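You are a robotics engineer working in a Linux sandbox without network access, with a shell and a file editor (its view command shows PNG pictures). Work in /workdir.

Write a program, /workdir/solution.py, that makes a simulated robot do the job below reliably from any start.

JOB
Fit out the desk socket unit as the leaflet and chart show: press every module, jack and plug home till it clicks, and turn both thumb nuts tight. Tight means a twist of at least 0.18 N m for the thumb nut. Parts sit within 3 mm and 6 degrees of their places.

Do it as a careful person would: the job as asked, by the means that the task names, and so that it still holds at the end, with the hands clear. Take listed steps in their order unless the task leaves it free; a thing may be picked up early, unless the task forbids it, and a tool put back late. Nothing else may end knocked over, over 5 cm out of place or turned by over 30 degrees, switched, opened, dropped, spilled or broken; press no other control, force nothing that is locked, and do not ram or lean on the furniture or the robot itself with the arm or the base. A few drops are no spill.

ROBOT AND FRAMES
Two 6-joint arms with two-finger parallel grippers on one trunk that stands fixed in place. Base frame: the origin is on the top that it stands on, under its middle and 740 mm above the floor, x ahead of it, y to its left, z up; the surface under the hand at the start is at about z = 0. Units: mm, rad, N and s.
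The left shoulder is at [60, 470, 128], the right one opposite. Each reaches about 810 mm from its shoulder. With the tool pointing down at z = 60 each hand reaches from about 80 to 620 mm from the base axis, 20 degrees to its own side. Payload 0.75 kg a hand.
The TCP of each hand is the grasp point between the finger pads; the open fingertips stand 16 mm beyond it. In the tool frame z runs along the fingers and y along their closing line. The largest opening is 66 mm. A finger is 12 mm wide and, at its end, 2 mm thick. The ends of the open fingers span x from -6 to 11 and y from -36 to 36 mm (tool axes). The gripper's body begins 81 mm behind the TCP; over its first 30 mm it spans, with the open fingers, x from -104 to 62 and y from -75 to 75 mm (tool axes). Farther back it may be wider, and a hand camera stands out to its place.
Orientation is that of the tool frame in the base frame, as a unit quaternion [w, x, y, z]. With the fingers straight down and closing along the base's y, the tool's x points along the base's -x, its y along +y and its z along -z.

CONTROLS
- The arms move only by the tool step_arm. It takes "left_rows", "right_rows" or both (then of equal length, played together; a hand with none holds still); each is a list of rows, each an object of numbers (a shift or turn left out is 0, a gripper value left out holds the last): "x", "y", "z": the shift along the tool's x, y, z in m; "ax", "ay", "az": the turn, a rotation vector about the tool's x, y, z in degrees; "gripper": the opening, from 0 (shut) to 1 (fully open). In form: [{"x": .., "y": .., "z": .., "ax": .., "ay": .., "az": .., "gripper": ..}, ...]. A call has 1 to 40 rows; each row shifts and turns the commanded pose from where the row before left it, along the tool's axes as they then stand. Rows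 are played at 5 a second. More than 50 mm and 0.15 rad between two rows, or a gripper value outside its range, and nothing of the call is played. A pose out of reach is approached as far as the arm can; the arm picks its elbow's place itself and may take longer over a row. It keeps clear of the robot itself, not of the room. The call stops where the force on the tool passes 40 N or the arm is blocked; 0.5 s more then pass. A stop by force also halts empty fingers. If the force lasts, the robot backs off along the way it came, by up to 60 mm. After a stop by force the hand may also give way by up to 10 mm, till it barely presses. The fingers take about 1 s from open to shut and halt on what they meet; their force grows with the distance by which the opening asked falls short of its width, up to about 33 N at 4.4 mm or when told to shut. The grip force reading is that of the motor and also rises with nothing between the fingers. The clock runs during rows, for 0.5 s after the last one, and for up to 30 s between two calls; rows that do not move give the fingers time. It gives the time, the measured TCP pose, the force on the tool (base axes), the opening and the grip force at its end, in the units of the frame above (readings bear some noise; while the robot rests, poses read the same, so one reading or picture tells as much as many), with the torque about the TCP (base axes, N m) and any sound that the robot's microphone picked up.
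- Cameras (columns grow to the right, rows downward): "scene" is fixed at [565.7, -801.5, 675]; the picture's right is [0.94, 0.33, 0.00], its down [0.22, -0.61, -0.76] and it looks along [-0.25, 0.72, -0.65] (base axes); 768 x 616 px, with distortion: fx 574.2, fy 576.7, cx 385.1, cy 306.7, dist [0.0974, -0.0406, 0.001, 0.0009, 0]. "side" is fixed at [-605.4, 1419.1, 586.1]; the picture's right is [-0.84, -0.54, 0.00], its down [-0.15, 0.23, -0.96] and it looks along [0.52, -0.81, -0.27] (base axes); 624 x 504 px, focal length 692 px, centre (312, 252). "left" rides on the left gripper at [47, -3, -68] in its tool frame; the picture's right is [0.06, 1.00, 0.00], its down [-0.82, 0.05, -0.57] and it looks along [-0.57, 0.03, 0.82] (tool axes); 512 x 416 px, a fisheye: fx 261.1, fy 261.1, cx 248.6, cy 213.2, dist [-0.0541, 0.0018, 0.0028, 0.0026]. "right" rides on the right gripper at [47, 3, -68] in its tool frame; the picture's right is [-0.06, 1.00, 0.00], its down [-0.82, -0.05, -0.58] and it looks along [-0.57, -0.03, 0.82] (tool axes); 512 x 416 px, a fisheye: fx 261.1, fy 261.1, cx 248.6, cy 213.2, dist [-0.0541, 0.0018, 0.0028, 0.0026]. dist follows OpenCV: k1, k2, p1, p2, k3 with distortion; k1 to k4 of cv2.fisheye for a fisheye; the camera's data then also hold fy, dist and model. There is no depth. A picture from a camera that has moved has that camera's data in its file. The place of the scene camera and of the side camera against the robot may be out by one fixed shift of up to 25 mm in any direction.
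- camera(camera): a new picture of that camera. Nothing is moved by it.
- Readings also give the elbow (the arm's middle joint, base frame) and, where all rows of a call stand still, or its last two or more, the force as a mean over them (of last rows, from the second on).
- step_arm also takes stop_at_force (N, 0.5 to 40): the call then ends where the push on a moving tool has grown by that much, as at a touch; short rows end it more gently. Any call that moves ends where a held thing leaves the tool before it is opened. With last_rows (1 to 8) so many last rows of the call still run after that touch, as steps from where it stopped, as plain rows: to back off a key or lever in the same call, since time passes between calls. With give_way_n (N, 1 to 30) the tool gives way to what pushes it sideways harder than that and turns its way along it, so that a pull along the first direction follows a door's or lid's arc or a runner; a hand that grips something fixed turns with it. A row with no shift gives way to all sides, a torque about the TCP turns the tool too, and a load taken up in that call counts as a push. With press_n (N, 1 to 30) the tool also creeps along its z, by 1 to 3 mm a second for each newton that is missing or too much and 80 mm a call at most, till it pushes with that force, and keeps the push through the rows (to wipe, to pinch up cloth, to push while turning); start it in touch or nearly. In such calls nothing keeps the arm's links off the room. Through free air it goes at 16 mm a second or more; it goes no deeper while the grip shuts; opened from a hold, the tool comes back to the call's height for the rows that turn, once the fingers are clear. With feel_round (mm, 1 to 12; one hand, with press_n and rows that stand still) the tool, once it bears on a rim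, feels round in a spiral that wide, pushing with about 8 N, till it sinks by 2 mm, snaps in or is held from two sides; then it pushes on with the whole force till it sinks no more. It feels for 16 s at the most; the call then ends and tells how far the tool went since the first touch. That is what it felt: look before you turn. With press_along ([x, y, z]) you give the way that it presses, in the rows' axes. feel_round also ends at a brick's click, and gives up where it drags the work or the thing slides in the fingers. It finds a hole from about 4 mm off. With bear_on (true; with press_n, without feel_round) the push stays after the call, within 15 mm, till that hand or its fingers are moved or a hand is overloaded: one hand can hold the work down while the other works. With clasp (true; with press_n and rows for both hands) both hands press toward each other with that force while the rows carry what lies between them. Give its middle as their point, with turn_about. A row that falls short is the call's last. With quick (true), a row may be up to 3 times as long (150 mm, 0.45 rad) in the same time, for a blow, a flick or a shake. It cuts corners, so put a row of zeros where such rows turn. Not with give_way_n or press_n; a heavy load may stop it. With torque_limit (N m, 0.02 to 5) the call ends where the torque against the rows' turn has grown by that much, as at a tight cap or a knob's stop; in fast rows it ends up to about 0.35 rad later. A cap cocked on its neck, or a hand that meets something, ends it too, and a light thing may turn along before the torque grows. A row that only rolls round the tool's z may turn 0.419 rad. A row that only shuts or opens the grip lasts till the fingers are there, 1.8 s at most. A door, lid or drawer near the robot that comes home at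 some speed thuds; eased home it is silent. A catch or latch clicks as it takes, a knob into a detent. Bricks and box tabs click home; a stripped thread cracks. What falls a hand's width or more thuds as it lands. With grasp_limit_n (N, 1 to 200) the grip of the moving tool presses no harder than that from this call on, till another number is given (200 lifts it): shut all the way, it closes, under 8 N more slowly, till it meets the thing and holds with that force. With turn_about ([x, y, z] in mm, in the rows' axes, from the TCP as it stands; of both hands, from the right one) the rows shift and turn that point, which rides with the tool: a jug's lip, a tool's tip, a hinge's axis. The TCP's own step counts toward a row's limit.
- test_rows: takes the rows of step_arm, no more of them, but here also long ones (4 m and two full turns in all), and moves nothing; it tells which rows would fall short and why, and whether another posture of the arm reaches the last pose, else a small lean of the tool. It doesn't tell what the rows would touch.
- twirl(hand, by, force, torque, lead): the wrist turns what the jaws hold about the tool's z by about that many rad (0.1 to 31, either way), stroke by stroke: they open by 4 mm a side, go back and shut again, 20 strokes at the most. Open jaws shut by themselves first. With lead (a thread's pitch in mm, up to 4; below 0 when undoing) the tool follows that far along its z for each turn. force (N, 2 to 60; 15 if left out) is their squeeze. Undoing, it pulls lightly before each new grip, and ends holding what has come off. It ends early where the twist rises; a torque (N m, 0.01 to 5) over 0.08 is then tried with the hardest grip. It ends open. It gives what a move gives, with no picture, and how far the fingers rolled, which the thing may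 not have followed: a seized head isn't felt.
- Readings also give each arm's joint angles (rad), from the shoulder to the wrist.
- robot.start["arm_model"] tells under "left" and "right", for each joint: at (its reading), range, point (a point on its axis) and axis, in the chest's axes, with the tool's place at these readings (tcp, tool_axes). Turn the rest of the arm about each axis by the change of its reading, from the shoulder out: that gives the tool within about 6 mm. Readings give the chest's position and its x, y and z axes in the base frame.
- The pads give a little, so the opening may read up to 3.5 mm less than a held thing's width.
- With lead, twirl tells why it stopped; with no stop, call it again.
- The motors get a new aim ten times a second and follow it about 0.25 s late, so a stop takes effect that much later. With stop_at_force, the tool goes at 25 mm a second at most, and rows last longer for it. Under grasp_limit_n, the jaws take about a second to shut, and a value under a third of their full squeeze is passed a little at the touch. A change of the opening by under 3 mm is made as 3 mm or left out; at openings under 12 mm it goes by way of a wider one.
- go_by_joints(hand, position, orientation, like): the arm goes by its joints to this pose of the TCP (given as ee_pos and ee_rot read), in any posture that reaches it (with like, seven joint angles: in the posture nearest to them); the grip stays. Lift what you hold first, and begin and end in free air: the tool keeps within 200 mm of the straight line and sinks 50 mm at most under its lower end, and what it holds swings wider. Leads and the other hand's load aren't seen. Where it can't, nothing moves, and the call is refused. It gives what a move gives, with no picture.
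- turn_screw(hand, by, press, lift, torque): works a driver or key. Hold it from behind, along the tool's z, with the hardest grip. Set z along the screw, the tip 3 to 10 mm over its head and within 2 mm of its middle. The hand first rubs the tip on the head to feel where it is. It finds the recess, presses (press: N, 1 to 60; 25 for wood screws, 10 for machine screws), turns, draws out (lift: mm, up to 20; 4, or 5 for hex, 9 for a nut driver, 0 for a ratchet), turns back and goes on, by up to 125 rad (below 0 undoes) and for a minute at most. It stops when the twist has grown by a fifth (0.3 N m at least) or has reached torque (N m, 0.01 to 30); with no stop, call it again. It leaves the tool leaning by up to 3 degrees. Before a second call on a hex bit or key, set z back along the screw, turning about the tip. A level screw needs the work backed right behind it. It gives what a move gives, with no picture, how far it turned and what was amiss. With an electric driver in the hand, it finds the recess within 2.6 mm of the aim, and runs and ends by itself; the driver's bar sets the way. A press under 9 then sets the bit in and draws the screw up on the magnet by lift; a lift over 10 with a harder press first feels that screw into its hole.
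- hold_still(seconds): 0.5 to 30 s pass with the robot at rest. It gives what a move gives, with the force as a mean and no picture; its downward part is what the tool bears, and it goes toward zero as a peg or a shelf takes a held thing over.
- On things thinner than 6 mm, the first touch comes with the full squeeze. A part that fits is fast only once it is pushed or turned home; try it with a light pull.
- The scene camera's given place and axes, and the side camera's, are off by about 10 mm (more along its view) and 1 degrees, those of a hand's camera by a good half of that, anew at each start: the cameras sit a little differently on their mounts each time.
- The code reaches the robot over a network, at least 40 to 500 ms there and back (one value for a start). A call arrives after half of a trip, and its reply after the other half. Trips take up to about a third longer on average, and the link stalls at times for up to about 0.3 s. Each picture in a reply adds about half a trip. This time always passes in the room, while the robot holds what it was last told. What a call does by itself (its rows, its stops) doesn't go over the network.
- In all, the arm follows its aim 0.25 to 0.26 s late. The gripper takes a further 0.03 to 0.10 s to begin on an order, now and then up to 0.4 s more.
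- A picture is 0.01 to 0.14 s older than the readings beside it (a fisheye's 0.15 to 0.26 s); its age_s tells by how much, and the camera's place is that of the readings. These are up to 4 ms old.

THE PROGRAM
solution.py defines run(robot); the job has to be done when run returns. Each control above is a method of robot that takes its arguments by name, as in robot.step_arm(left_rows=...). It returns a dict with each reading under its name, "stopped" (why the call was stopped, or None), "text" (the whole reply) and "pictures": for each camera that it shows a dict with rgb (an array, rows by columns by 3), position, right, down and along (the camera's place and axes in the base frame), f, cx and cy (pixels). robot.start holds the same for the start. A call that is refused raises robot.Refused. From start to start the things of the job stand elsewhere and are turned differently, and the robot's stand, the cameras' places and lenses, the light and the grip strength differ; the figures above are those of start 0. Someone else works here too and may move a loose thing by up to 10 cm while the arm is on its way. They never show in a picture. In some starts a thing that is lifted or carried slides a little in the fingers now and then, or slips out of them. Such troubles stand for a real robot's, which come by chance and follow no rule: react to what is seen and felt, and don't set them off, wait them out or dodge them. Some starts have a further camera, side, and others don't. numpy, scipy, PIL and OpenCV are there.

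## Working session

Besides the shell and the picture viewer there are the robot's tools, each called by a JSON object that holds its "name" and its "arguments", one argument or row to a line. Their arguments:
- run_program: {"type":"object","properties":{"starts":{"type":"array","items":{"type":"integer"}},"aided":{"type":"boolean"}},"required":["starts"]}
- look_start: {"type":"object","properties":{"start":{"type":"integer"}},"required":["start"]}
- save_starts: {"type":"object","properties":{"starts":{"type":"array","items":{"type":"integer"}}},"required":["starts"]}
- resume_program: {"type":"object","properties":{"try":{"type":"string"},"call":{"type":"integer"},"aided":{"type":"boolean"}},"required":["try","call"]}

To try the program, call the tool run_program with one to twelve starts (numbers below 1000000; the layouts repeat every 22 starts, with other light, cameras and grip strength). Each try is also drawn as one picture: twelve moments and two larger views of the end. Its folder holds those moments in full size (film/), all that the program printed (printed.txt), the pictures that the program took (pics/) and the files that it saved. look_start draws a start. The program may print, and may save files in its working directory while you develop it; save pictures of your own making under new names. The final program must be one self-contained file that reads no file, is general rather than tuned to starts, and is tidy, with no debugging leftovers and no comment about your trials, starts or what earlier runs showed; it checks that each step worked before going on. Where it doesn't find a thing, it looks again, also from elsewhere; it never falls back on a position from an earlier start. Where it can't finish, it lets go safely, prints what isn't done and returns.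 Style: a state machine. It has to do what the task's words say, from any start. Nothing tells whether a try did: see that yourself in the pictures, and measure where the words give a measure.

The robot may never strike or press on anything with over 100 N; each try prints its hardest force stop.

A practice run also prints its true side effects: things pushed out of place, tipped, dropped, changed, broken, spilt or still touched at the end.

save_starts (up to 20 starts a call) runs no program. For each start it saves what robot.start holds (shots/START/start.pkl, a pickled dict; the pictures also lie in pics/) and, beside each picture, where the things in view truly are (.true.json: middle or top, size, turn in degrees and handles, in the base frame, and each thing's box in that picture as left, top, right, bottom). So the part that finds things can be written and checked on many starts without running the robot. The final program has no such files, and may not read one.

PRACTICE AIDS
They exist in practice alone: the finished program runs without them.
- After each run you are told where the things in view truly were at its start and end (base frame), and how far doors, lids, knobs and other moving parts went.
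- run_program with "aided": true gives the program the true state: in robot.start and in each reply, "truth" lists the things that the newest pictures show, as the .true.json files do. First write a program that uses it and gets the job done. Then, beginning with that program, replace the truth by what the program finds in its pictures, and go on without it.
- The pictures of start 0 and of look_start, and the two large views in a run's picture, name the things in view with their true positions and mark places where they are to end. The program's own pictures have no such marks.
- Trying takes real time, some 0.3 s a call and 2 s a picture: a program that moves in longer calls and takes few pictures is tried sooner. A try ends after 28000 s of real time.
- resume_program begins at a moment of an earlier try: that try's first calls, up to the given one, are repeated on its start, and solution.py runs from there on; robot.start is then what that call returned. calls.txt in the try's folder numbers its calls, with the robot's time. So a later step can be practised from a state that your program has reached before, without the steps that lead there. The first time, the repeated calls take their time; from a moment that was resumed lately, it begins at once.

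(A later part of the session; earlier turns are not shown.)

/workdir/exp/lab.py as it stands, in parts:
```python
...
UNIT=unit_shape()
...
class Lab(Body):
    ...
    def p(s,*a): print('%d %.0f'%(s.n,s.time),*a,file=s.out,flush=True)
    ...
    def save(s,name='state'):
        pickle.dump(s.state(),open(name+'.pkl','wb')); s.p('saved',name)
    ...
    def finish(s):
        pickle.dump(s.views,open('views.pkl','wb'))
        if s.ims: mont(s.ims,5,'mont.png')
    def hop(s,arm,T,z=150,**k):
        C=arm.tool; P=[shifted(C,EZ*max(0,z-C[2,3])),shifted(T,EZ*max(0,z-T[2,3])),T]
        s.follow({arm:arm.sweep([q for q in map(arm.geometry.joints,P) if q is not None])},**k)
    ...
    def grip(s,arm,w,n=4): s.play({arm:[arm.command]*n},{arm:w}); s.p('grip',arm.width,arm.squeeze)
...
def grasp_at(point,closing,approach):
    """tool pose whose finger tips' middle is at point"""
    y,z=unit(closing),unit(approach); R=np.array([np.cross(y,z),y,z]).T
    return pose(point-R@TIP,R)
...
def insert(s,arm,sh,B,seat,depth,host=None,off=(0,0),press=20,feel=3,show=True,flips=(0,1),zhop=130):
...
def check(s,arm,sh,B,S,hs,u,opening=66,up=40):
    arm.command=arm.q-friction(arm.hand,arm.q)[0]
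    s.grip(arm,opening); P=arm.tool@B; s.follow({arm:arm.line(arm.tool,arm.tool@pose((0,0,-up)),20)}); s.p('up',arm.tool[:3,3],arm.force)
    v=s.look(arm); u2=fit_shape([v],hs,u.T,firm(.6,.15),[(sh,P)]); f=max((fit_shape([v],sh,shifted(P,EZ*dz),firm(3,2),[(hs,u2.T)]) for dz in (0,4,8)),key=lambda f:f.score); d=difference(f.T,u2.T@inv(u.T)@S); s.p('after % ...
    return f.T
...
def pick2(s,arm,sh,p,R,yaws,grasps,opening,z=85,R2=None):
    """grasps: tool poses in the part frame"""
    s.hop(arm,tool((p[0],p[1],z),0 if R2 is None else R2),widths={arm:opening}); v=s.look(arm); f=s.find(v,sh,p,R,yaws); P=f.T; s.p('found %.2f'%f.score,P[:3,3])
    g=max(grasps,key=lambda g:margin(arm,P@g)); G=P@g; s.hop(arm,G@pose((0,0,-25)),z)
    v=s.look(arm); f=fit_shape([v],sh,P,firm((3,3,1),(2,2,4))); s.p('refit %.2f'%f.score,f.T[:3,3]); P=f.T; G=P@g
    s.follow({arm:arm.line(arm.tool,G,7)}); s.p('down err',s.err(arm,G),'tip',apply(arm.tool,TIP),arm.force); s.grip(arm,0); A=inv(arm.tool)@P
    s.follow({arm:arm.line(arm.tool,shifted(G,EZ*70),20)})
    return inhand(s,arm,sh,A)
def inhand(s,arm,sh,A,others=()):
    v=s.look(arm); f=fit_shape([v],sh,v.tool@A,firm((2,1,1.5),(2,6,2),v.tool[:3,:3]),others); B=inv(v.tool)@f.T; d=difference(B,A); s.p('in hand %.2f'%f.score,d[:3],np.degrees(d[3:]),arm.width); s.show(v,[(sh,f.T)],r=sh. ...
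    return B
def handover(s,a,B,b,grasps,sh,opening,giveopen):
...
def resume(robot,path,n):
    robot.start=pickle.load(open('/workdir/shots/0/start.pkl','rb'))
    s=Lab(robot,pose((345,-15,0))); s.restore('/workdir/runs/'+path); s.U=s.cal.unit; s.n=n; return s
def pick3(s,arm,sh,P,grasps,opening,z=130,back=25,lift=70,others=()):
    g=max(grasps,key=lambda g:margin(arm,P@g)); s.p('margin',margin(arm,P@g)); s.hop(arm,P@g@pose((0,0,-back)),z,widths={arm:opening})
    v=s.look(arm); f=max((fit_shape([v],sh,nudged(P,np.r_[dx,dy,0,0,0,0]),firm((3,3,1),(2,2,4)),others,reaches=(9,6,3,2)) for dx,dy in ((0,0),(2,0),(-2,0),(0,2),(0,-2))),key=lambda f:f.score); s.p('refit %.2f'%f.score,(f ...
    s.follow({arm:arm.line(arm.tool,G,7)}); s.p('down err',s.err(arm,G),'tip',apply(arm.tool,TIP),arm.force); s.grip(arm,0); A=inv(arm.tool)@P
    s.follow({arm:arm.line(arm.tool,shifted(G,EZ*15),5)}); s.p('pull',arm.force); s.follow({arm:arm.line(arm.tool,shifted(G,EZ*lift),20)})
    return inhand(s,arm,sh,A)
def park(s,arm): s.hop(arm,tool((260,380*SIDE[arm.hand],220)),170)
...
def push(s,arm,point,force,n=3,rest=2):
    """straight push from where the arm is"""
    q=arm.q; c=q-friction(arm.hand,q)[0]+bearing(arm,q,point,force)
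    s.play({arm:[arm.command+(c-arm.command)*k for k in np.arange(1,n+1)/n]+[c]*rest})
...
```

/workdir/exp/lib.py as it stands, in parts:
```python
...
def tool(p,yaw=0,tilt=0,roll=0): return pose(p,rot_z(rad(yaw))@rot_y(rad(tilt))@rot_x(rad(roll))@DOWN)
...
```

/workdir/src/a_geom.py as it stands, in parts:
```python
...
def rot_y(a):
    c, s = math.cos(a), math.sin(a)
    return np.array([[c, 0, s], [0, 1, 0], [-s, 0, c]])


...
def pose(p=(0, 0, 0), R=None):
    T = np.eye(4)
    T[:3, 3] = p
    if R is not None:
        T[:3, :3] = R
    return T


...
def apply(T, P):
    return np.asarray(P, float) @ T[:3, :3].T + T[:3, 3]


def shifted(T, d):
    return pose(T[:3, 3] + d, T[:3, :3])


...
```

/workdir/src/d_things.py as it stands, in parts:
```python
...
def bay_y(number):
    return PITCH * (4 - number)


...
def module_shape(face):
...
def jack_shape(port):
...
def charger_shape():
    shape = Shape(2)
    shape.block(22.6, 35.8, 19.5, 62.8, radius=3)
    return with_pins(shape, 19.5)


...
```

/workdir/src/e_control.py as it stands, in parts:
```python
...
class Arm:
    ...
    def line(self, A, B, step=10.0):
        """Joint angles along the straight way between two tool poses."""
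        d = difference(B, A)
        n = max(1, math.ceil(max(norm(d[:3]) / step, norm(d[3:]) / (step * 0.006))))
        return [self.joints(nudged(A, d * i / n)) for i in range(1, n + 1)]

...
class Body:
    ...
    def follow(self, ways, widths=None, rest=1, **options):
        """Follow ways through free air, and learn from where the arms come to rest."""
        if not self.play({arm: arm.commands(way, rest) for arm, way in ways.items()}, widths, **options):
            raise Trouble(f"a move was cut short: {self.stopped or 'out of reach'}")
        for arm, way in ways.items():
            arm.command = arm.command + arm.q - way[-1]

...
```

```bash
cd /workdir && cat > solution.py <<'E'
import sys; sys.path.insert(0,'/workdir/exp')
from lab import *
def run(robot):
    s=resume(robot,'012_start0/bay1.pkl',92); L,R=s.L,s.R
    try:
        W=lambda x,y,z=0: apply(s.U,(x-345,y+15,z))
        top=lambda z,ax=EY:[grasp_at(np.array([0,0,z]),g*ax,-EZ) for g in (1,-1)]
        sh=charger_shape(); t=rad(5)
        B=pick2(s,R,sh,W(322,-352),rot_y(rad(90)),range(0,360,10),[grasp_at(np.array([4.,0,28.]),g*EY,(math.cos(t),0,math.sin(t))) for g in (1,-1)],52)
        B=handover(s,R,B,L,top(45),sh,50,48)
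        hs=module_shape('socket'); H=s.U@pose((0,bay_y(2),8))
        for flip in (0,0,1,1):
            B,S,u=insert(s,L,sh,B,H@pose((0,0,22.5)),19.5,host=(hs,H),press=12,zhop=150,flips=(flip,),feel=4); snap='snap' in s.text
            if s.stopped and not snap:
                for f in (10,16,22,28): push(s,L,(L.tool@B)[:3,3],-EZ*f); s.p('more',f,(L.tool@B)[:3,3]-S[:3,3],L.force); snap|='snap' in s.text
            push(s,L,S[:3,3],EZ*0)
            if snap: break
            s.follow({L:L.line(L.tool,shifted(L.tool,EZ*50),5)}); B=inhand(s,L,sh,B)
        if snap: check(s,L,sh,B,S,hs,u,50)
        else: s.hop(L,tool((260,380,80))); s.grip(L,66)
        s.save('charger')
        hs=module_shape('carrier'); t=rad(22)
        B=pick3(s,L,hs,s.U@pose((0,144,8)),[grasp_at(np.array([0,0,35.]),g*EX,(0,-math.sin(t),-math.cos(t))) for g in (1,-1)],66,z=190,back=35,lift=90)
        s.hop(R,tool((260,-480,220)))
        B,S,u=insert(s,L,hs,B,s.U@pose((0,bay_y(6),8)),30,press=22,show=False,flips=(0,),zhop=190,feel=4); check(s,L,hs,B,S,UNIT,u); s.save('carrier')
        sh=jack_shape((11,12)); t=rad(8)
        B=pick2(s,L,sh,W(339,371),rot_y(rad(84)),range(0,360,10),[grasp_at(np.array([4.,0,7.]),g*EY,(math.cos(t),0,math.sin(t))) for g in (1,-1)],30,z=85) if not park(s,L) else 0
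        B=handover(s,L,B,R,top(20.5),sh,32,26); H=s.U@pose((0,bay_y(6),8))
        B,S,u=insert(s,R,sh,B,H@pose((11.5,0,24)),18,host=(hs,H),press=20,feel=4); check(s,R,sh,B,S,hs,u,32)
    finally: s.finish()
E
```

```text
(no output)
```

{"name": "resume_program", "arguments": {
  "try": "012_start0",
  "call": 92,
  "aided": true
}}

```text
start 0: the program ran to its end; ended at 564 s after 103 calls; force stops 0; side effects: none; picture: runs/024_start0/film.png
truly, at the start (base frame, mm): top frame middle [445.0, -15.0, 17.0], turned -90.0 degrees; switch module middle [444.0, -270.0, 24.0], turned -92.0 degrees; socket module middle [434.0, 233.0, 21.0], turned 162.0 degrees; socket module middle [464.0, -457.0, 21.0], turned 51.0 degrees; charging module middle [73.0, 151.0, 21.0], turned -139.0 degrees; jack carrier middle [453.0, -371.0, 21.0], turned -135.0 degrees; jack carrier middle [415.0, 333.0, 21.0], turned 125.0 degrees; blank module middle [104.0, 253.0, 21.0], turned -152.0 degrees; network jack middle [339.0, 371.0, 9.0], turned 66.0 degrees; video jack middle [292.0, 197.0, 9.0], turned 101.0 degrees; network jack middle [198.0, 174.0, 9.0], turned 64.0 degrees; audio jack middle [142.0, -95.0, 9.0], turned -145.0 degrees; memory stick middle [235.0, 5.0, 40.0], turned -90.0 degrees; receiver dongle middle [283.0, -248.0, 4.0], turned 116.0 degrees; video dongle middle [235.0, -95.0, 50.0], turned -90.0 degrees; phone charger middle [322.0, -352.0, 12.0], turned 32.0 degrees
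truly, at the end (base frame, mm): top frame middle [445.0, -15.0, 17.0], turned -90.0 degrees; switch module middle [444.0, -270.0, 24.0], turned -92.0 degrees; socket module middle [345.0, 81.0, 29.0], turned 90.0 degrees; socket module middle [344.0, -159.0, 46.0], turned 90.0 degrees; charging module middle [73.0, 151.0, 21.0], turned -139.0 degrees; jack carrier middle [345.0, -63.0, 29.0], turned -90.0 degrees; jack carrier middle [345.0, -111.0, 29.0], turned 90.0 degrees; blank module middle [104.0, 253.0, 21.0], turned -152.0 degrees; network jack middle [356.0, -111.0, 47.0], turned 90.0 degrees; video jack middle [292.0, 197.0, 9.0], turned 101.0 degrees; network jack middle [198.0, 174.0, 9.0], turned 64.0 degrees; audio jack middle [142.0, -95.0, 9.0], turned -145.0 degrees; memory stick middle [235.0, 5.0, 40.0], turned -90.0 degrees; receiver dongle middle [283.0, -248.0, 4.0], turned 116.0 degrees; video dongle middle [235.0, -95.0, 50.0], turned -90.0 degrees; phone charger middle [279.0, 370.0, 12.0], turned 50.0 degrees
```

```bash
cd /workdir && cut -c1-150 runs/024_start0/log.txt | grep -v "grip\|meet\|TEST\|forces\| at \|saved"
```

```text
94 258 found 0.50 [ 309.92 -321.57   10.72]
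96 262 refit 0.60 [ 309.37 -321.72   11.21]
97 265 down err [ 0.91  1.12 -0.74 -0.02  0.17  0.45] tip [ 325.29 -344.25    6.66] [ 0.7 -0.3 -1.6]
100 270 in hand 0.39 [-0.33  0.05 -0.39] [-2.09 -0.36 -1.83] 34.9
105 286 seen by taker 0.74 [-2.69 -0.69  1.2 ] [-1.79  0.98 -2.55]
110 295 in hand 0.77 [-0.01  0.08 -0.18] [ 0.53 -0.09  0.35] 34.9
111 301 seat x [1.   0.01 0.  ] margin 0.400055423319001
113 306 hover 0.79 0.46 [0.44 0.35 0.21]
114 309 over [-0.79 -0.23 21.16] [-1.2  1.9 -0.8]
115 321   TEXT the left tool went since the first touch: [2.1, 2.0, -14.6] | stopped in row 3 (left hand): it sank and bears again, or is held from tw
115 321 felt 11.8 s [ 1.74 -0.68  3.59] [ 1.1 -2.   6.3] 34.9
116 323 more 10 [ 1.81 -0.68  3.58] [ 1.6 -2.8  2. ]
117 325 more 16 [ 1.76 -0.71  3.48] [ 1.9 -3.4  8.4]
118 327 more 22 [ 1.66 -0.76  3.36] [ 2.4 -2.4 14.1]
119 329 more 28 [ 1.7  -0.95  2.56] [ 3.4 -5.  19.6]
122 334 in hand 0.85 [0.84 0.34 0.06] [-0.4   0.93 -0.23] 34.9
122 334 seat x [1.   0.01 0.  ] margin 0.39165561228831847
124 337 hover 0.83 0.51 [0.14 0.08 0.09]
125 340 over [ 0.42  0.21 21.77] [-0.3  1.   0.3]
126 360   TEXT the left tool went since the first touch: [0.4, 1.4, -14.9] STOP None
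126 360 felt 20.2 s [ 4.24 -0.39  3.29] [ 0.   4.6 11.2] 34.9
127 362   TEXT heard: snap STOP None
128 366   TEXT heard: pop STOP None
129 366 in hand 0.83 [ 3.6  -0.43 -0.99] [0.46 3.79 0.09] 34.9
129 366 seat x [-1.   -0.01  0.  ] margin 0.4244646944960633
131 374 hover 0.71 0.59 [-1.28 -0.44  0.07]
132 378 over [-0.84  0.47 21.06] [-1.5  1.7  0.4]
133 384   TEXT the left tool went since the first touch: [-1.0, -0.2, -13.9] | stopped in row 3 (left hand): it sank and bears again, or is held from 
133 384 felt 6.1 s [-0.98 -0.28  4.76] [-0.5  0.   0. ] 34.9
134 386 more 10 [-0.98 -0.28  4.76] [-0.4  0.1  1.7]
135 388 more 16 [-1.04 -0.2   4.69] [ 1.7 -2.4  7.3]
136 390 more 22 [-1.1  -0.24  4.39] [ 0.6 -1.8 12.9]
137 392 more 28 [-0.79 -0.01  3.26] [ 0.6 -1.  18.8]
140 398 in hand 0.76 [ 0.22 -0.22 -0.57] [ 0.24  0.26 -0.09] 34.9
140 398 seat x [-1.   -0.01  0.  ] margin 0.43077581455946257
142 400 hover 0.63 0.52 [-1.24 -0.59  0.13]
143 404 over [-0.41  1.62 20.93] [-0.2  0.   0.9]
144 413   TEXT the left tool went since the first touch: [-4.4, 1.5, -14.0] | stopped in row 3 (left hand): it sank and bears again, or is held from t
144 413 felt 9.9 s [-1.21  0.15  5.03] [-0.3 -0.3 -0.1] 34.9
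145 415 more 10 [-1.21  0.15  4.93] [ 2.1 -2.1  3.6]
146 418 more 16 [-1.27 -0.04  4.83] [ 2.9 -4.  11.4]
147 420 more 22 [-1.21 -0.22  4.34] [ 3.6 -3.4 13.6]
148 422 more 28 [-1.4   0.07  3.36] [ 0.4 -1.5 18. ]
151 427 in hand 0.82 [ 0.43  0.06 -0.3 ] [0.03 0.3  0.16] 34.9
153 438 margin 0.5178535411742007
155 444 refit 0.54 [-0.26 -0.23  0.87]
156 447 down err [-0.31  2.24 -0.93  0.06  0.32  0.36] tip [343.12 134.9   42.93] [-1.   1.8 -1.5]
158 452 pull [-0.9  2.  -2.3]
160 454 in hand 0.52 [-0.66 -0.12 -0.53] [ 0.36 -0.23  0.36] 46.1
161 457 seat x [1.   0.01 0.  ] margin 0.24637616021284003
163 461 hover 0.57 0.53 [0.25 0.94 1.07]
164 464 over [-0.95 -0.61 32.87] [-4.   6.8 -0.7]
165 484   TEXT the left tool went since the first touch: [-0.9, 0.5, -0.1] STOP None
165 484 felt 19.8 s [-0.04 -3.81  1.05] [ 5.9 -9.8  7.2] 46.1
167 488 up [341.98 -80.72  73.57] [ 3.7 -5.6  0.6]
168 488 after 0.28 [ 5.91 -0.26  2.69] [-1.63 -0.79  0.99]
171 497 found 0.54 [328.29 376.17   6.76]
173 501 refit 0.67 [328.15 376.13   7.7 ]
174 504 down err [-0.67  0.38 -1.16 -0.04  0.19  0.27] tip [334.47 374.37   3.24] [-0.1 -0.3 -0.7]
177 508 in hand 0.78 [-0.63 -0.09 -0.24] [ 0.43 -0.1   0.18] 14.8
182 523 seen by taker 0.60 [-2.05  0.38 -1.73] [-0.35 -0.7  -0.15]
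187 533 in hand 0.61 [0.29 0.57 0.36] [ 0.77  0.12 -0.06] 19.8
188 538 seat x [1.   0.01 0.  ] margin 0.45655548692305037
190 543 hover 0.57 0.73 [-0.21  0.48  0.89]
191 546 over [ 0.04 -1.7  19.68] [-1.6 -2.5  0. ]
192 559   TEXT the right tool went since the first touch: [-3.2, -1.6, -18.4] | heard: snap | stopped in row 3 (right hand): it sank and bears again, 
192 559 felt 13.2 s [ 0.09 -0.09 -0.78] [ 0.  -0.6  2.4] 19.8
194 563 up [ 360.08 -104.45  106.42] [2.2 4.6 1. ]
195 563 after 0.45 [-0.06  4.56 -0.02] [ 1.4  -0.18  0.67]
```

```bash
cd /workdir; ls; ls src exp runs | head -100; wc -l src/* exp/*.py
```

```text
exp
pics
runs
shots
solution.py
src
start0
util.py
v
exp:
__pycache__
ba.py
base.py
cal.pkl
cal.py
data.py
fing.py
fingerP.pkl
fix.py
fix0.pkl
fix2.py
fix3.pkl
fix3.py
kin.py
lab.py
lib.py
parts.py
parts2.py
reach.py
unitP.pkl
vz.py

runs:
003_start0
004_start0
004_start10
005_start0
005_start22
006_start0
007_start0
007_start1
008_start0
009_start0
009_start1
009_start10
010_start0
011_start0
012_start0
013_start0
014_start0
015_start0
016_start0
017_start0
018_start0
019_start0
020_start0
021_start0
022_start0
023_start0
024_start0

src:
__pycache__
a_geom.py
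b_vision.py
c_arm.py
d_things.py
e_control.py
      0 src/__pycache__
     76 src/a_geom.py
    318 src/b_vision.py
    147 src/c_arm.py
    202 src/d_things.py
    161 src/e_control.py
     30 exp/ba.py
     87 exp/base.py
     36 exp/cal.py
     22 exp/data.py
     63 exp/fing.py
     55 exp/fix.py
     16 exp/fix2.py
     15 exp/fix3.py
     38 exp/kin.py
    164 exp/lab.py
     35 exp/lib.py
     58 exp/parts.py
     26 exp/parts2.py
     25 exp/reach.py
     33 exp/vz.py
   1607 total
```

```bash
cd /workdir; cat src/a_geom.py src/b_vision.py
```

```text
import math
import re

import cv2
import numpy as np
from scipy.spatial.transform import Rotation

HANDS = ("left", "right")
OTHER = {"left": "right", "right": "left"}
EX, EY, EZ = np.eye(3)


# ---------------------------------------------------------------- poses (4 x 4, millimetres)

def rot_x(a):
    c, s = math.cos(a), math.sin(a)
    return np.array([[1, 0, 0], [0, c, -s], [0, s, c]])


def rot_y(a):
    c, s = math.cos(a), math.sin(a)
    return np.array([[c, 0, s], [0, 1, 0], [-s, 0, c]])


def rot_z(a):
    c, s = math.cos(a), math.sin(a)
    return np.array([[c, -s, 0], [s, c, 0], [0, 0, 1]])


def exp_rot(v):
    return cv2.Rodrigues(np.asarray(v, float))[0]


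def log_rot(R):
    return Rotation.from_matrix(R).as_rotvec()


def pose(p=(0, 0, 0), R=None):
    T = np.eye(4)
    T[:3, 3] = p
    if R is not None:
        T[:3, :3] = R
    return T


def inv(T):
    R = T[:3, :3].T
    return pose(-R @ T[:3, 3], R)


def apply(T, P):
    return np.asarray(P, float) @ T[:3, :3].T + T[:3, 3]


def shifted(T, d):
    return pose(T[:3, 3] + d, T[:3, :3])


def nudged(T, x):
    """T shifted by x[:3] and turned about its own origin by x[3:], both in the outer axes."""
    return pose(T[:3, 3] + x[:3], exp_rot(x[3:]) @ T[:3, :3])


def difference(A, B):
    """The nudge that takes B to A."""
    return np.r_[A[:3, 3] - B[:3, 3], log_rot(A[:3, :3] @ B[:3, :3].T)]


def unit(v):
    v = np.asarray(v, float)
    return v / (np.linalg.norm(v, axis=-1, keepdims=True) + 1e-12)


norm = np.linalg.norm
rad = math.radians
DOWN = np.diag([-1.0, 1.0, -1.0])


# ---------------------------------------------------------------- pictures

class View:
    """One picture with its lens. T is the camera's pose (x right, y down, z along)."""

    def __init__(self, picture):
        self.rgb = np.ascontiguousarray(picture["rgb"])
        self.height, self.width = self.rgb.shape[:2]
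        self.focal = np.array([picture["f"], picture.get("fy", picture["f"])], float)
        self.centre = np.array([picture["cx"], picture["cy"]], float)
        self.dist = np.array(picture.get("dist", np.zeros(5)), float)
        self.fisheye = picture.get("model") == "fisheye"
        u, _, vt = np.linalg.svd(np.array([picture["right"], picture["down"], picture["along"]], float).T)
        self.T = pose(picture["position"], u @ vt)
        self.tone = cv2.GaussianBlur(np.log(self.rgb.astype(np.float32) + 24), (0, 0), 0.6)
        self.free = np.zeros((self.height, self.width), np.uint8)
        self.free[3:-3, 3:-3] = 1
        if self.fisheye:
            y, x = np.ogrid[:self.height, :self.width]
            self.free[np.hypot(x - self.centre[0], y - self.centre[1]) > 262] = 0

    def pixels(self, P):
        """Pixels of points given in the camera's axes."""
        k = self.dist
        if self.fisheye:
            r = np.hypot(P[..., 0], P[..., 1]) + 1e-9
            t = np.arctan2(r, P[..., 2])
            s = np.minimum(t * t, 2.0)
            xy = P[..., :2] * (t * (1 + s * (k[0] + s * (k[1] + s * (k[2] + s * k[3])))) / r)[..., None]
        else:
            xy = P[..., :2] / np.maximum(P[..., 2:], 1.0)
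            x, y = xy[..., 0], xy[..., 1]
            s = np.minimum(x * x + y * y, 1.2)
            gain = 1 + s * (k[0] + s * (k[1] + s * k[4]))
            xy = np.stack([x * gain + 2 * k[2] * x * y + k[3] * (s + 2 * x * x),
                           y * gain + 2 * k[3] * x * y + k[2] * (s + 2 * y * y)], -1)
        return xy * self.focal + self.centre

    def project(self, P):
        return self.pixels((np.asarray(P, float) - self.T[:3, 3]) @ self.T[:3, :3])

    def rays(self, uv):
        """Unit rays through pixels, in the outer axes."""
        uv = np.asarray(uv, float).reshape(-1, 1, 2)
        K = np.array([[self.focal[0], 0, self.centre[0]], [0, self.focal[1], self.centre[1]], [0, 0, 1]])
        undo = cv2.fisheye.undistortPoints if self.fisheye else cv2.undistortPoints
        xy = undo(uv, K, self.dist).reshape(-1, 2)
        return unit(np.c_[xy, np.ones(len(xy))]) @ self.T[:3, :3].T

    def on_plane(self, uv, z):
        d = self.rays(uv)
        return self.T[:3, 3] + d * ((z - self.T[2, 3]) / np.minimum(d[:, 2], -1e-3))[:, None]

    def is_free(self, uv):
        u = np.clip(uv[..., 0] + 0.5, 0, self.width - 1).astype(int)
        v = np.clip(uv[..., 1] + 0.5, 0, self.height - 1).astype(int)
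        return self.free[v, u] > 0


def sample(image, uv):
    """Bilinear values of an image at pixels of any array shape."""
    flat = np.asarray(uv, np.float32).reshape(-1, 2)
    n = len(flat)
    padded = np.zeros((-(-max(n, 1) // 256) * 256, 2), np.float32)
    padded[:n] = flat
    out = cv2.remap(image, padded.reshape(-1, 256, 2), None, cv2.INTER_LINEAR, borderMode=cv2.BORDER_REPLICATE)
    return out.reshape(len(padded), -1)[:n].reshape(uv.shape[:-1] + image.shape[2:])


# ---------------------------------------------------------------- shapes

SHARP, CONTOUR, CREASE = range(3)


class Shape:
    """A rigid thing: points on its edges for finding it, and boxes that fill it.

    A sharp edge shows when either of its faces does, a contour when just one does, a crease when both do."""

    def __init__(self, pitch):
        self.pitch = pitch
        self.rows, self.boxes, self.cores = [], [], []

    def edge(self, a, b, n1, n2=None, weight=1.0, style=SHARP):
        a, b = np.array(a, float), np.array(b, float)
        n = max(1, round(norm(b - a) / self.pitch))
        for i in range(n):
            self.rows.append(np.r_[a + (b - a) * (i + 0.5) / n, unit(b - a), n1, n1 if n2 is None else n2, weight, style])

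    def solid(self, lo, hi, inset=0.2):
        self.boxes.append(np.array([lo, hi], float))
        self.cores.append(self.boxes[-1] + [[inset], [-inset]])

    def box(self, lo, hi, skip=(), solid=True, radius=0.0, weight=1.0):
        """A box with its twelve edges, less those of the faces named in skip (as "-z")."""
        corners = np.array([lo, hi], float) + [[radius], [-radius]]
        for axis in range(3):
            i, j = [k for k in range(3) if k != axis]
            for si, sj in ((0, 0), (0, 1), (1, 0), (1, 1)):
                if "-+"[si] + "xyz"[i] in skip or "-+"[sj] + "xyz"[j] in skip:
                    continue
                ends = corners.copy()
                ends[:, i], ends[:, j] = corners[si, i], corners[sj, j]
                n1, n2 = np.eye(3)[i] * (2 * si - 1), np.eye(3)[j] * (2 * sj - 1)
                if not radius:
                    self.edge(*ends, n1, n2, weight)
                    continue
                fan = [n1 * math.cos(a) + n2 * math.sin(a) for a in np.linspace(0, math.pi / 2, 7)]
                for k in (1, 3, 5):
                    self.edge(*(ends + radius * fan[k]), fan[k - 1], fan[k + 1], weight, CONTOUR)
                self.edge(*(ends + radius * fan[3]), n1, n2, weight * 0.3, CREASE)
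        if solid:
            self.solid(lo, hi, 0.2 + 0.33 * radius)

    def block(self, sx, sy, z0, z1, **options):
        self.box((-sx / 2, -sy / 2, z0), (sx / 2, sy / 2, z1), **options)

    def outline(self, points, normal, weight=1.0):
        for a, b in zip(points, np.roll(points, -1, axis=0)):
            self.edge(a, b, normal, weight=weight)

    def rectangle(self, x, y, z, sx, sy, weight=1.0, up=1):
        self.outline([(x + i * sx / 2, y + j * sy / 2, z) for i, j in ((-1, -1), (1, -1), (1, 1), (-1, 1))], EZ * up, weight)

    def circle(self, x, y, z, diameter, weight=1.0, up=1, rim=False):
        n = max(12, round(math.pi * diameter / self.pitch))
        for a in (np.arange(n) + 0.5) * 2 * math.pi / n:
            out = rot_z(a)[:, 0]
            self.rows.append(np.r_[np.array([x, y, z]) + out * diameter / 2, np.cross(EZ, out), EZ * up,
                                   out if rim else EZ * up, weight, SHARP])

    def cylinder(self, x, y, z0, z1, diameter, rims=(1, -1), weight=1.0):
        for up in rims:
            self.circle(x, y, z1 if up > 0 else z0, diameter, weight, up, rim=True)
        step = 2 * math.pi / (24 if diameter > 10 else 12)
        for a in np.arange(0, 2 * math.pi - 1e-6, step):
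            p = np.array([x, y, 0]) + rot_z(a)[:, 0] * diameter / 2
            self.edge(p + EZ * z0, p + EZ * z1, rot_z(a - step / 2)[:, 0], rot_z(a + step / 2)[:, 0], weight, CONTOUR)
        for a in (0.25, 0.6, 0.97, 1.32) if diameter > 10 else (0.785,):
            u, v = math.cos(a) * diameter / 2, math.sin(a) * diameter / 2
            self.solid((x - u, y - v, z0), (x + u, y + v, z1))

    def done(self):
        rows = np.array(self.rows)
        self.points, self.tangents, self.n1, self.n2 = (rows[:, i:i + 3].copy() for i in (0, 3, 6, 9))
        self.weights, self.styles = rows[:, 12].copy(), rows[:, 13].astype(int)
        self.boxes, self.cores = np.array(self.boxes), np.array(self.cores)
        self.lo, self.hi = self.boxes[:, 0].min(0), self.boxes[:, 1].max(0)
        self.middle, self.radius = (self.lo + self.hi) / 2, norm(self.hi - self.lo) / 2
        self.corners = np.concatenate([self.boxes[:, pick, (0, 1, 2)] for pick in np.ndindex(2, 2, 2)])
        del self.rows
        return self

    def facing(self, eye):
        """Which edge points are turned to an eye given in the shape's axes."""
        d = unit(eye - self.points)
        c1, c2 = (d * self.n1).sum(1), (d * self.n2).sum(1)
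        return np.choose(self.styles, [np.maximum(c1, c2) > 0.08, (c1 > 0) != (c2 > 0), np.minimum(c1, c2) > 0.15])


def shaded(eye, points, boxes):
    """Which points have one of the boxes between them and the eye (all in the same axes)."""
    if not len(points):
        return np.zeros(0, bool)
    d = (points - eye).astype(np.float32)
    d[np.abs(d) < 1e-6] = 1e-6
    near, far = np.zeros((len(points), len(boxes)), np.float32), np.ones((len(points), len(boxes)), np.float32)
    lo, hi = (boxes[:, 0] - eye).astype(np.float32), (boxes[:, 1] - eye).astype(np.float32)
    for k in range(3):
        t0, t1 = lo[:, k] / d[:, k:k + 1], hi[:, k] / d[:, k:k + 1]
        near, far = np.maximum(near, np.minimum(t0, t1)), np.minimum(far, np.maximum(t0, t1))
    return (near < far).any(1)


def hidden(view, points, others):
    """Which points lie behind one of the other things, given as (shape, pose)."""
    out = np.zeros(len(points), bool)
    for shape, T in others:
        back = inv(T)
        eye, local = apply(back, view.T[:3, 3]), apply(back, points)
        maybe = np.flatnonzero(shaded(eye, local, np.array([[shape.lo - 1, shape.hi + 1]])))
        out[maybe] |= shaded(eye, local[maybe], shape.cores)
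    return out


def seen_points(view, shape, T, others=(), most=400):
    """Indices of the edge points of a shape at T that the view shows."""
    eye = apply(inv(T), view.T[:3, 3])
    index = np.flatnonzero(shape.facing(eye))
    index = index[view.is_free(view.project(apply(T, shape.points[index])))]
    if len(index) > most * 1.5:
        index = index[np.linspace(0, len(index) - 1, int(most * 1.5)).astype(int)]
    index = index[~shaded(eye, shape.points[index], shape.cores)]
    return index[~hidden(view, apply(T, shape.points[index]), others)]


# ---------------------------------------------------------------- fitting a shape to the edges of pictures

class Edges:
    """The steps of brightness that a view has across the edges of a shape at one pose."""

    def __init__(self, view, shape, T, index, reach):
        self.view = view
        local = shape.points[index]
        P = apply(T, local)
        uv = view.project(P)
        along = view.project(P + shape.tangents[index] @ T[:3, :3].T * 0.2) - uv
        length = norm(along, axis=1)
        along /= length[:, None] + 1e-9
        self.local, self.uv, self.across = local, uv, along[:, ::-1] * (1, -1)
        self.weight = shape.weights[index] * np.minimum(length * 5 * shape.pitch / 2, 1.0)
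        self.index = index
        half = int(math.ceil(reach / 0.75)) + 2
        steps = np.arange(-half, half + 1) * 0.75
        grid = uv[:, None] + self.across[:, None] * steps[:, None]
        profile = sum(sample(view.tone, grid + along[:, None] * s) for s in (-1.2, 0, 1.2)) / 3
        slope = norm(profile[:, 2:] - profile[:, :-2], axis=2) * (view.is_free(grid[:, 1:-1]))
        a, b, c = slope[:, :-2], slope[:, 1:-1], slope[:, 2:]
        peak = np.where((b > a) & (b >= c) & (a > 0) & (c > 0), b, 0)
        offset = steps[2:-2] + 0.75 * np.clip(0.5 * (a - c) / np.minimum(a - 2 * b + c, -1e-6), -0.5, 0.5)
        best = np.argsort(-peak, axis=1)[:, :4]
        self.offset = np.take_along_axis(offset, best, 1)
        strength = np.take_along_axis(peak, best, 1) ** 2
        self.strength = strength / (strength + FAINT ** 2)

    def misfit(self, T, spread):
        """For each point: the way to the likeliest step (pixels), how sure that is, and the pixels' gradient."""
        P = apply(T, self.local)
        uv = self.view.project(P)
        gap = self.offset - ((uv - self.uv) * self.across).sum(1)[:, None]
        trust = self.strength / (1 + (gap / spread) ** 2) ** 2
        pick = trust.argmax(1)[:, None]
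        gradient = ((self.view.project(P + np.eye(3)[:, None] * 0.1) - uv) * self.across).sum(2).T * 10
        return np.take_along_axis(gap, pick, 1)[:, 0], np.take_along_axis(trust, pick, 1)[:, 0], gradient, P


FAINT = 0.07


class Fit:
    """A fitted pose with its score (0 to 1), the weight of edge seen and the information in the pictures."""

    def __init__(self, T, score=0.0, seen=0.0, information=None):
        self.T, self.score, self.seen, self.information = T, score, seen, information


def fit_shape(views, shape, T, firmness, others=(), reaches=(6, 3, 2), anchor=None, most=400):
    """Move a shape from T until its edges lie on those of the views.

    firmness is the information (6 x 6, for a nudge of the pose) that ties it to anchor."""
    anchor = T if anchor is None else anchor
    fit = Fit(T)
    for reach in reaches:
        sets = [Edges(v, shape, T, seen_points(v, shape, T, others, most), reach) for v in views]
        sets = [e for e in sets if len(e.local) > 5]
        if not sets:
            return Fit(T)
        for spread in (reach * 0.7, reach * 0.5, max(reach * 0.35, 0.8)):
            H, g, hit, total = np.zeros((6, 6)), np.zeros(6), 0.0, 0.0
            for edges in sets:
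                gap, trust, gradient, P = edges.misfit(T, spread)
                J = np.c_[gradient, np.cross(P - T[:3, 3], gradient)]
                w = trust * edges.weight / max(spread, 1.0) ** 2
                H += J.T @ (J * w[:, None])
                g += J.T @ (gap * w)
                hit, total = hit + (trust * edges.weight).sum(), total + edges.weight.sum()
            T = nudged(T, np.linalg.solve(H + firmness, g + firmness @ difference(anchor, T)))
        fit = Fit(T, hit / max(total, 1e-6), total, H)
    return fit


def firm(shift, turn, R=None):
    """Information for standard deviations in mm and degrees along the axes R."""
    sd = np.r_[np.broadcast_to(shift, 3), np.radians(np.broadcast_to(turn, 3))]
    both = np.kron(np.eye(2), np.eye(3) if R is None else R)
    return both @ np.diag(1 / sd ** 2) @ both.T


# ---------------------------------------------------------------- searching for a shape

def edge_maps(view):
    """For eight directions, how much each pixel's neighbourhood has an edge that runs that way."""
    if not hasattr(view, "maps"):
        gx, gy = (cv2.Sobel(view.tone, cv2.CV_32F, i, 1 - i, scale=0.19) for i in (1, 0))
        xx, yy, xy = (gx * gx).sum(2), (gy * gy).sum(2), (gx * gy).sum(2)
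        power = xx + yy
        level = power / (power + (1.3 * FAINT) ** 2) * view.free
        c, s = (xx - yy) / (power + 1e-9), 2 * xy / (power + 1e-9)
        maps = [cv2.GaussianBlur(level * (np.maximum(c * math.cos(a) + s * math.sin(a), 0) ** 2 - 0.15), (0, 0), 1.2)
                for a in np.arange(8) * math.pi / 4]
        view.maps = np.pad(np.clip(np.array(maps) * 127, -127, 127).astype(np.int8), ((0, 0), (PAD, PAD), (PAD, PAD)))
    return view.maps


PAD = 40


def scan(view, shape, T, index, radius, stride=2):
    """Slide a shape's outline over the picture: the best score and the pose, shifted level, that goes with it."""
    maps = edge_maps(view)
    P = apply(T, shape.points[index])
    uv = view.project(P)
    along = view.project(P + shape.tangents[index] @ T[:3, :3].T * 0.2) - uv
    weight = shape.weights[index] * np.minimum(norm(along, axis=1) * 2.5 * shape.pitch, 1.0)
    way = np.round(np.arctan2(-along[:, 0], along[:, 1]) / (math.pi / 8)).astype(int) % 8
    u = np.clip(uv[:, 0] + 0.5, 0, view.width - 1).astype(int) + PAD
    v = np.clip(uv[:, 1] + 0.5, 0, view.height - 1).astype(int) + PAD
    steps = np.arange(-(radius // stride), radius // stride + 1) * stride
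    du, dv = (a.ravel() for a in np.meshgrid(steps, steps))
    rows, columns = maps.shape[1:]
    values = maps.ravel()[((way * rows + v) * columns + u)[:, None] + (dv * columns + du)]
    scores = weight.astype(np.float32) @ values / (127 * weight.sum() + 1e-6)
    best = scores.argmax()
    middle = P[norm(uv - np.median(uv, 0), axis=1).argmin()]
    moved = view.on_plane(view.project(middle) + (du[best], dv[best]), middle[2])[0]
    return float(scores[best]), shifted(T, moved - middle)
```

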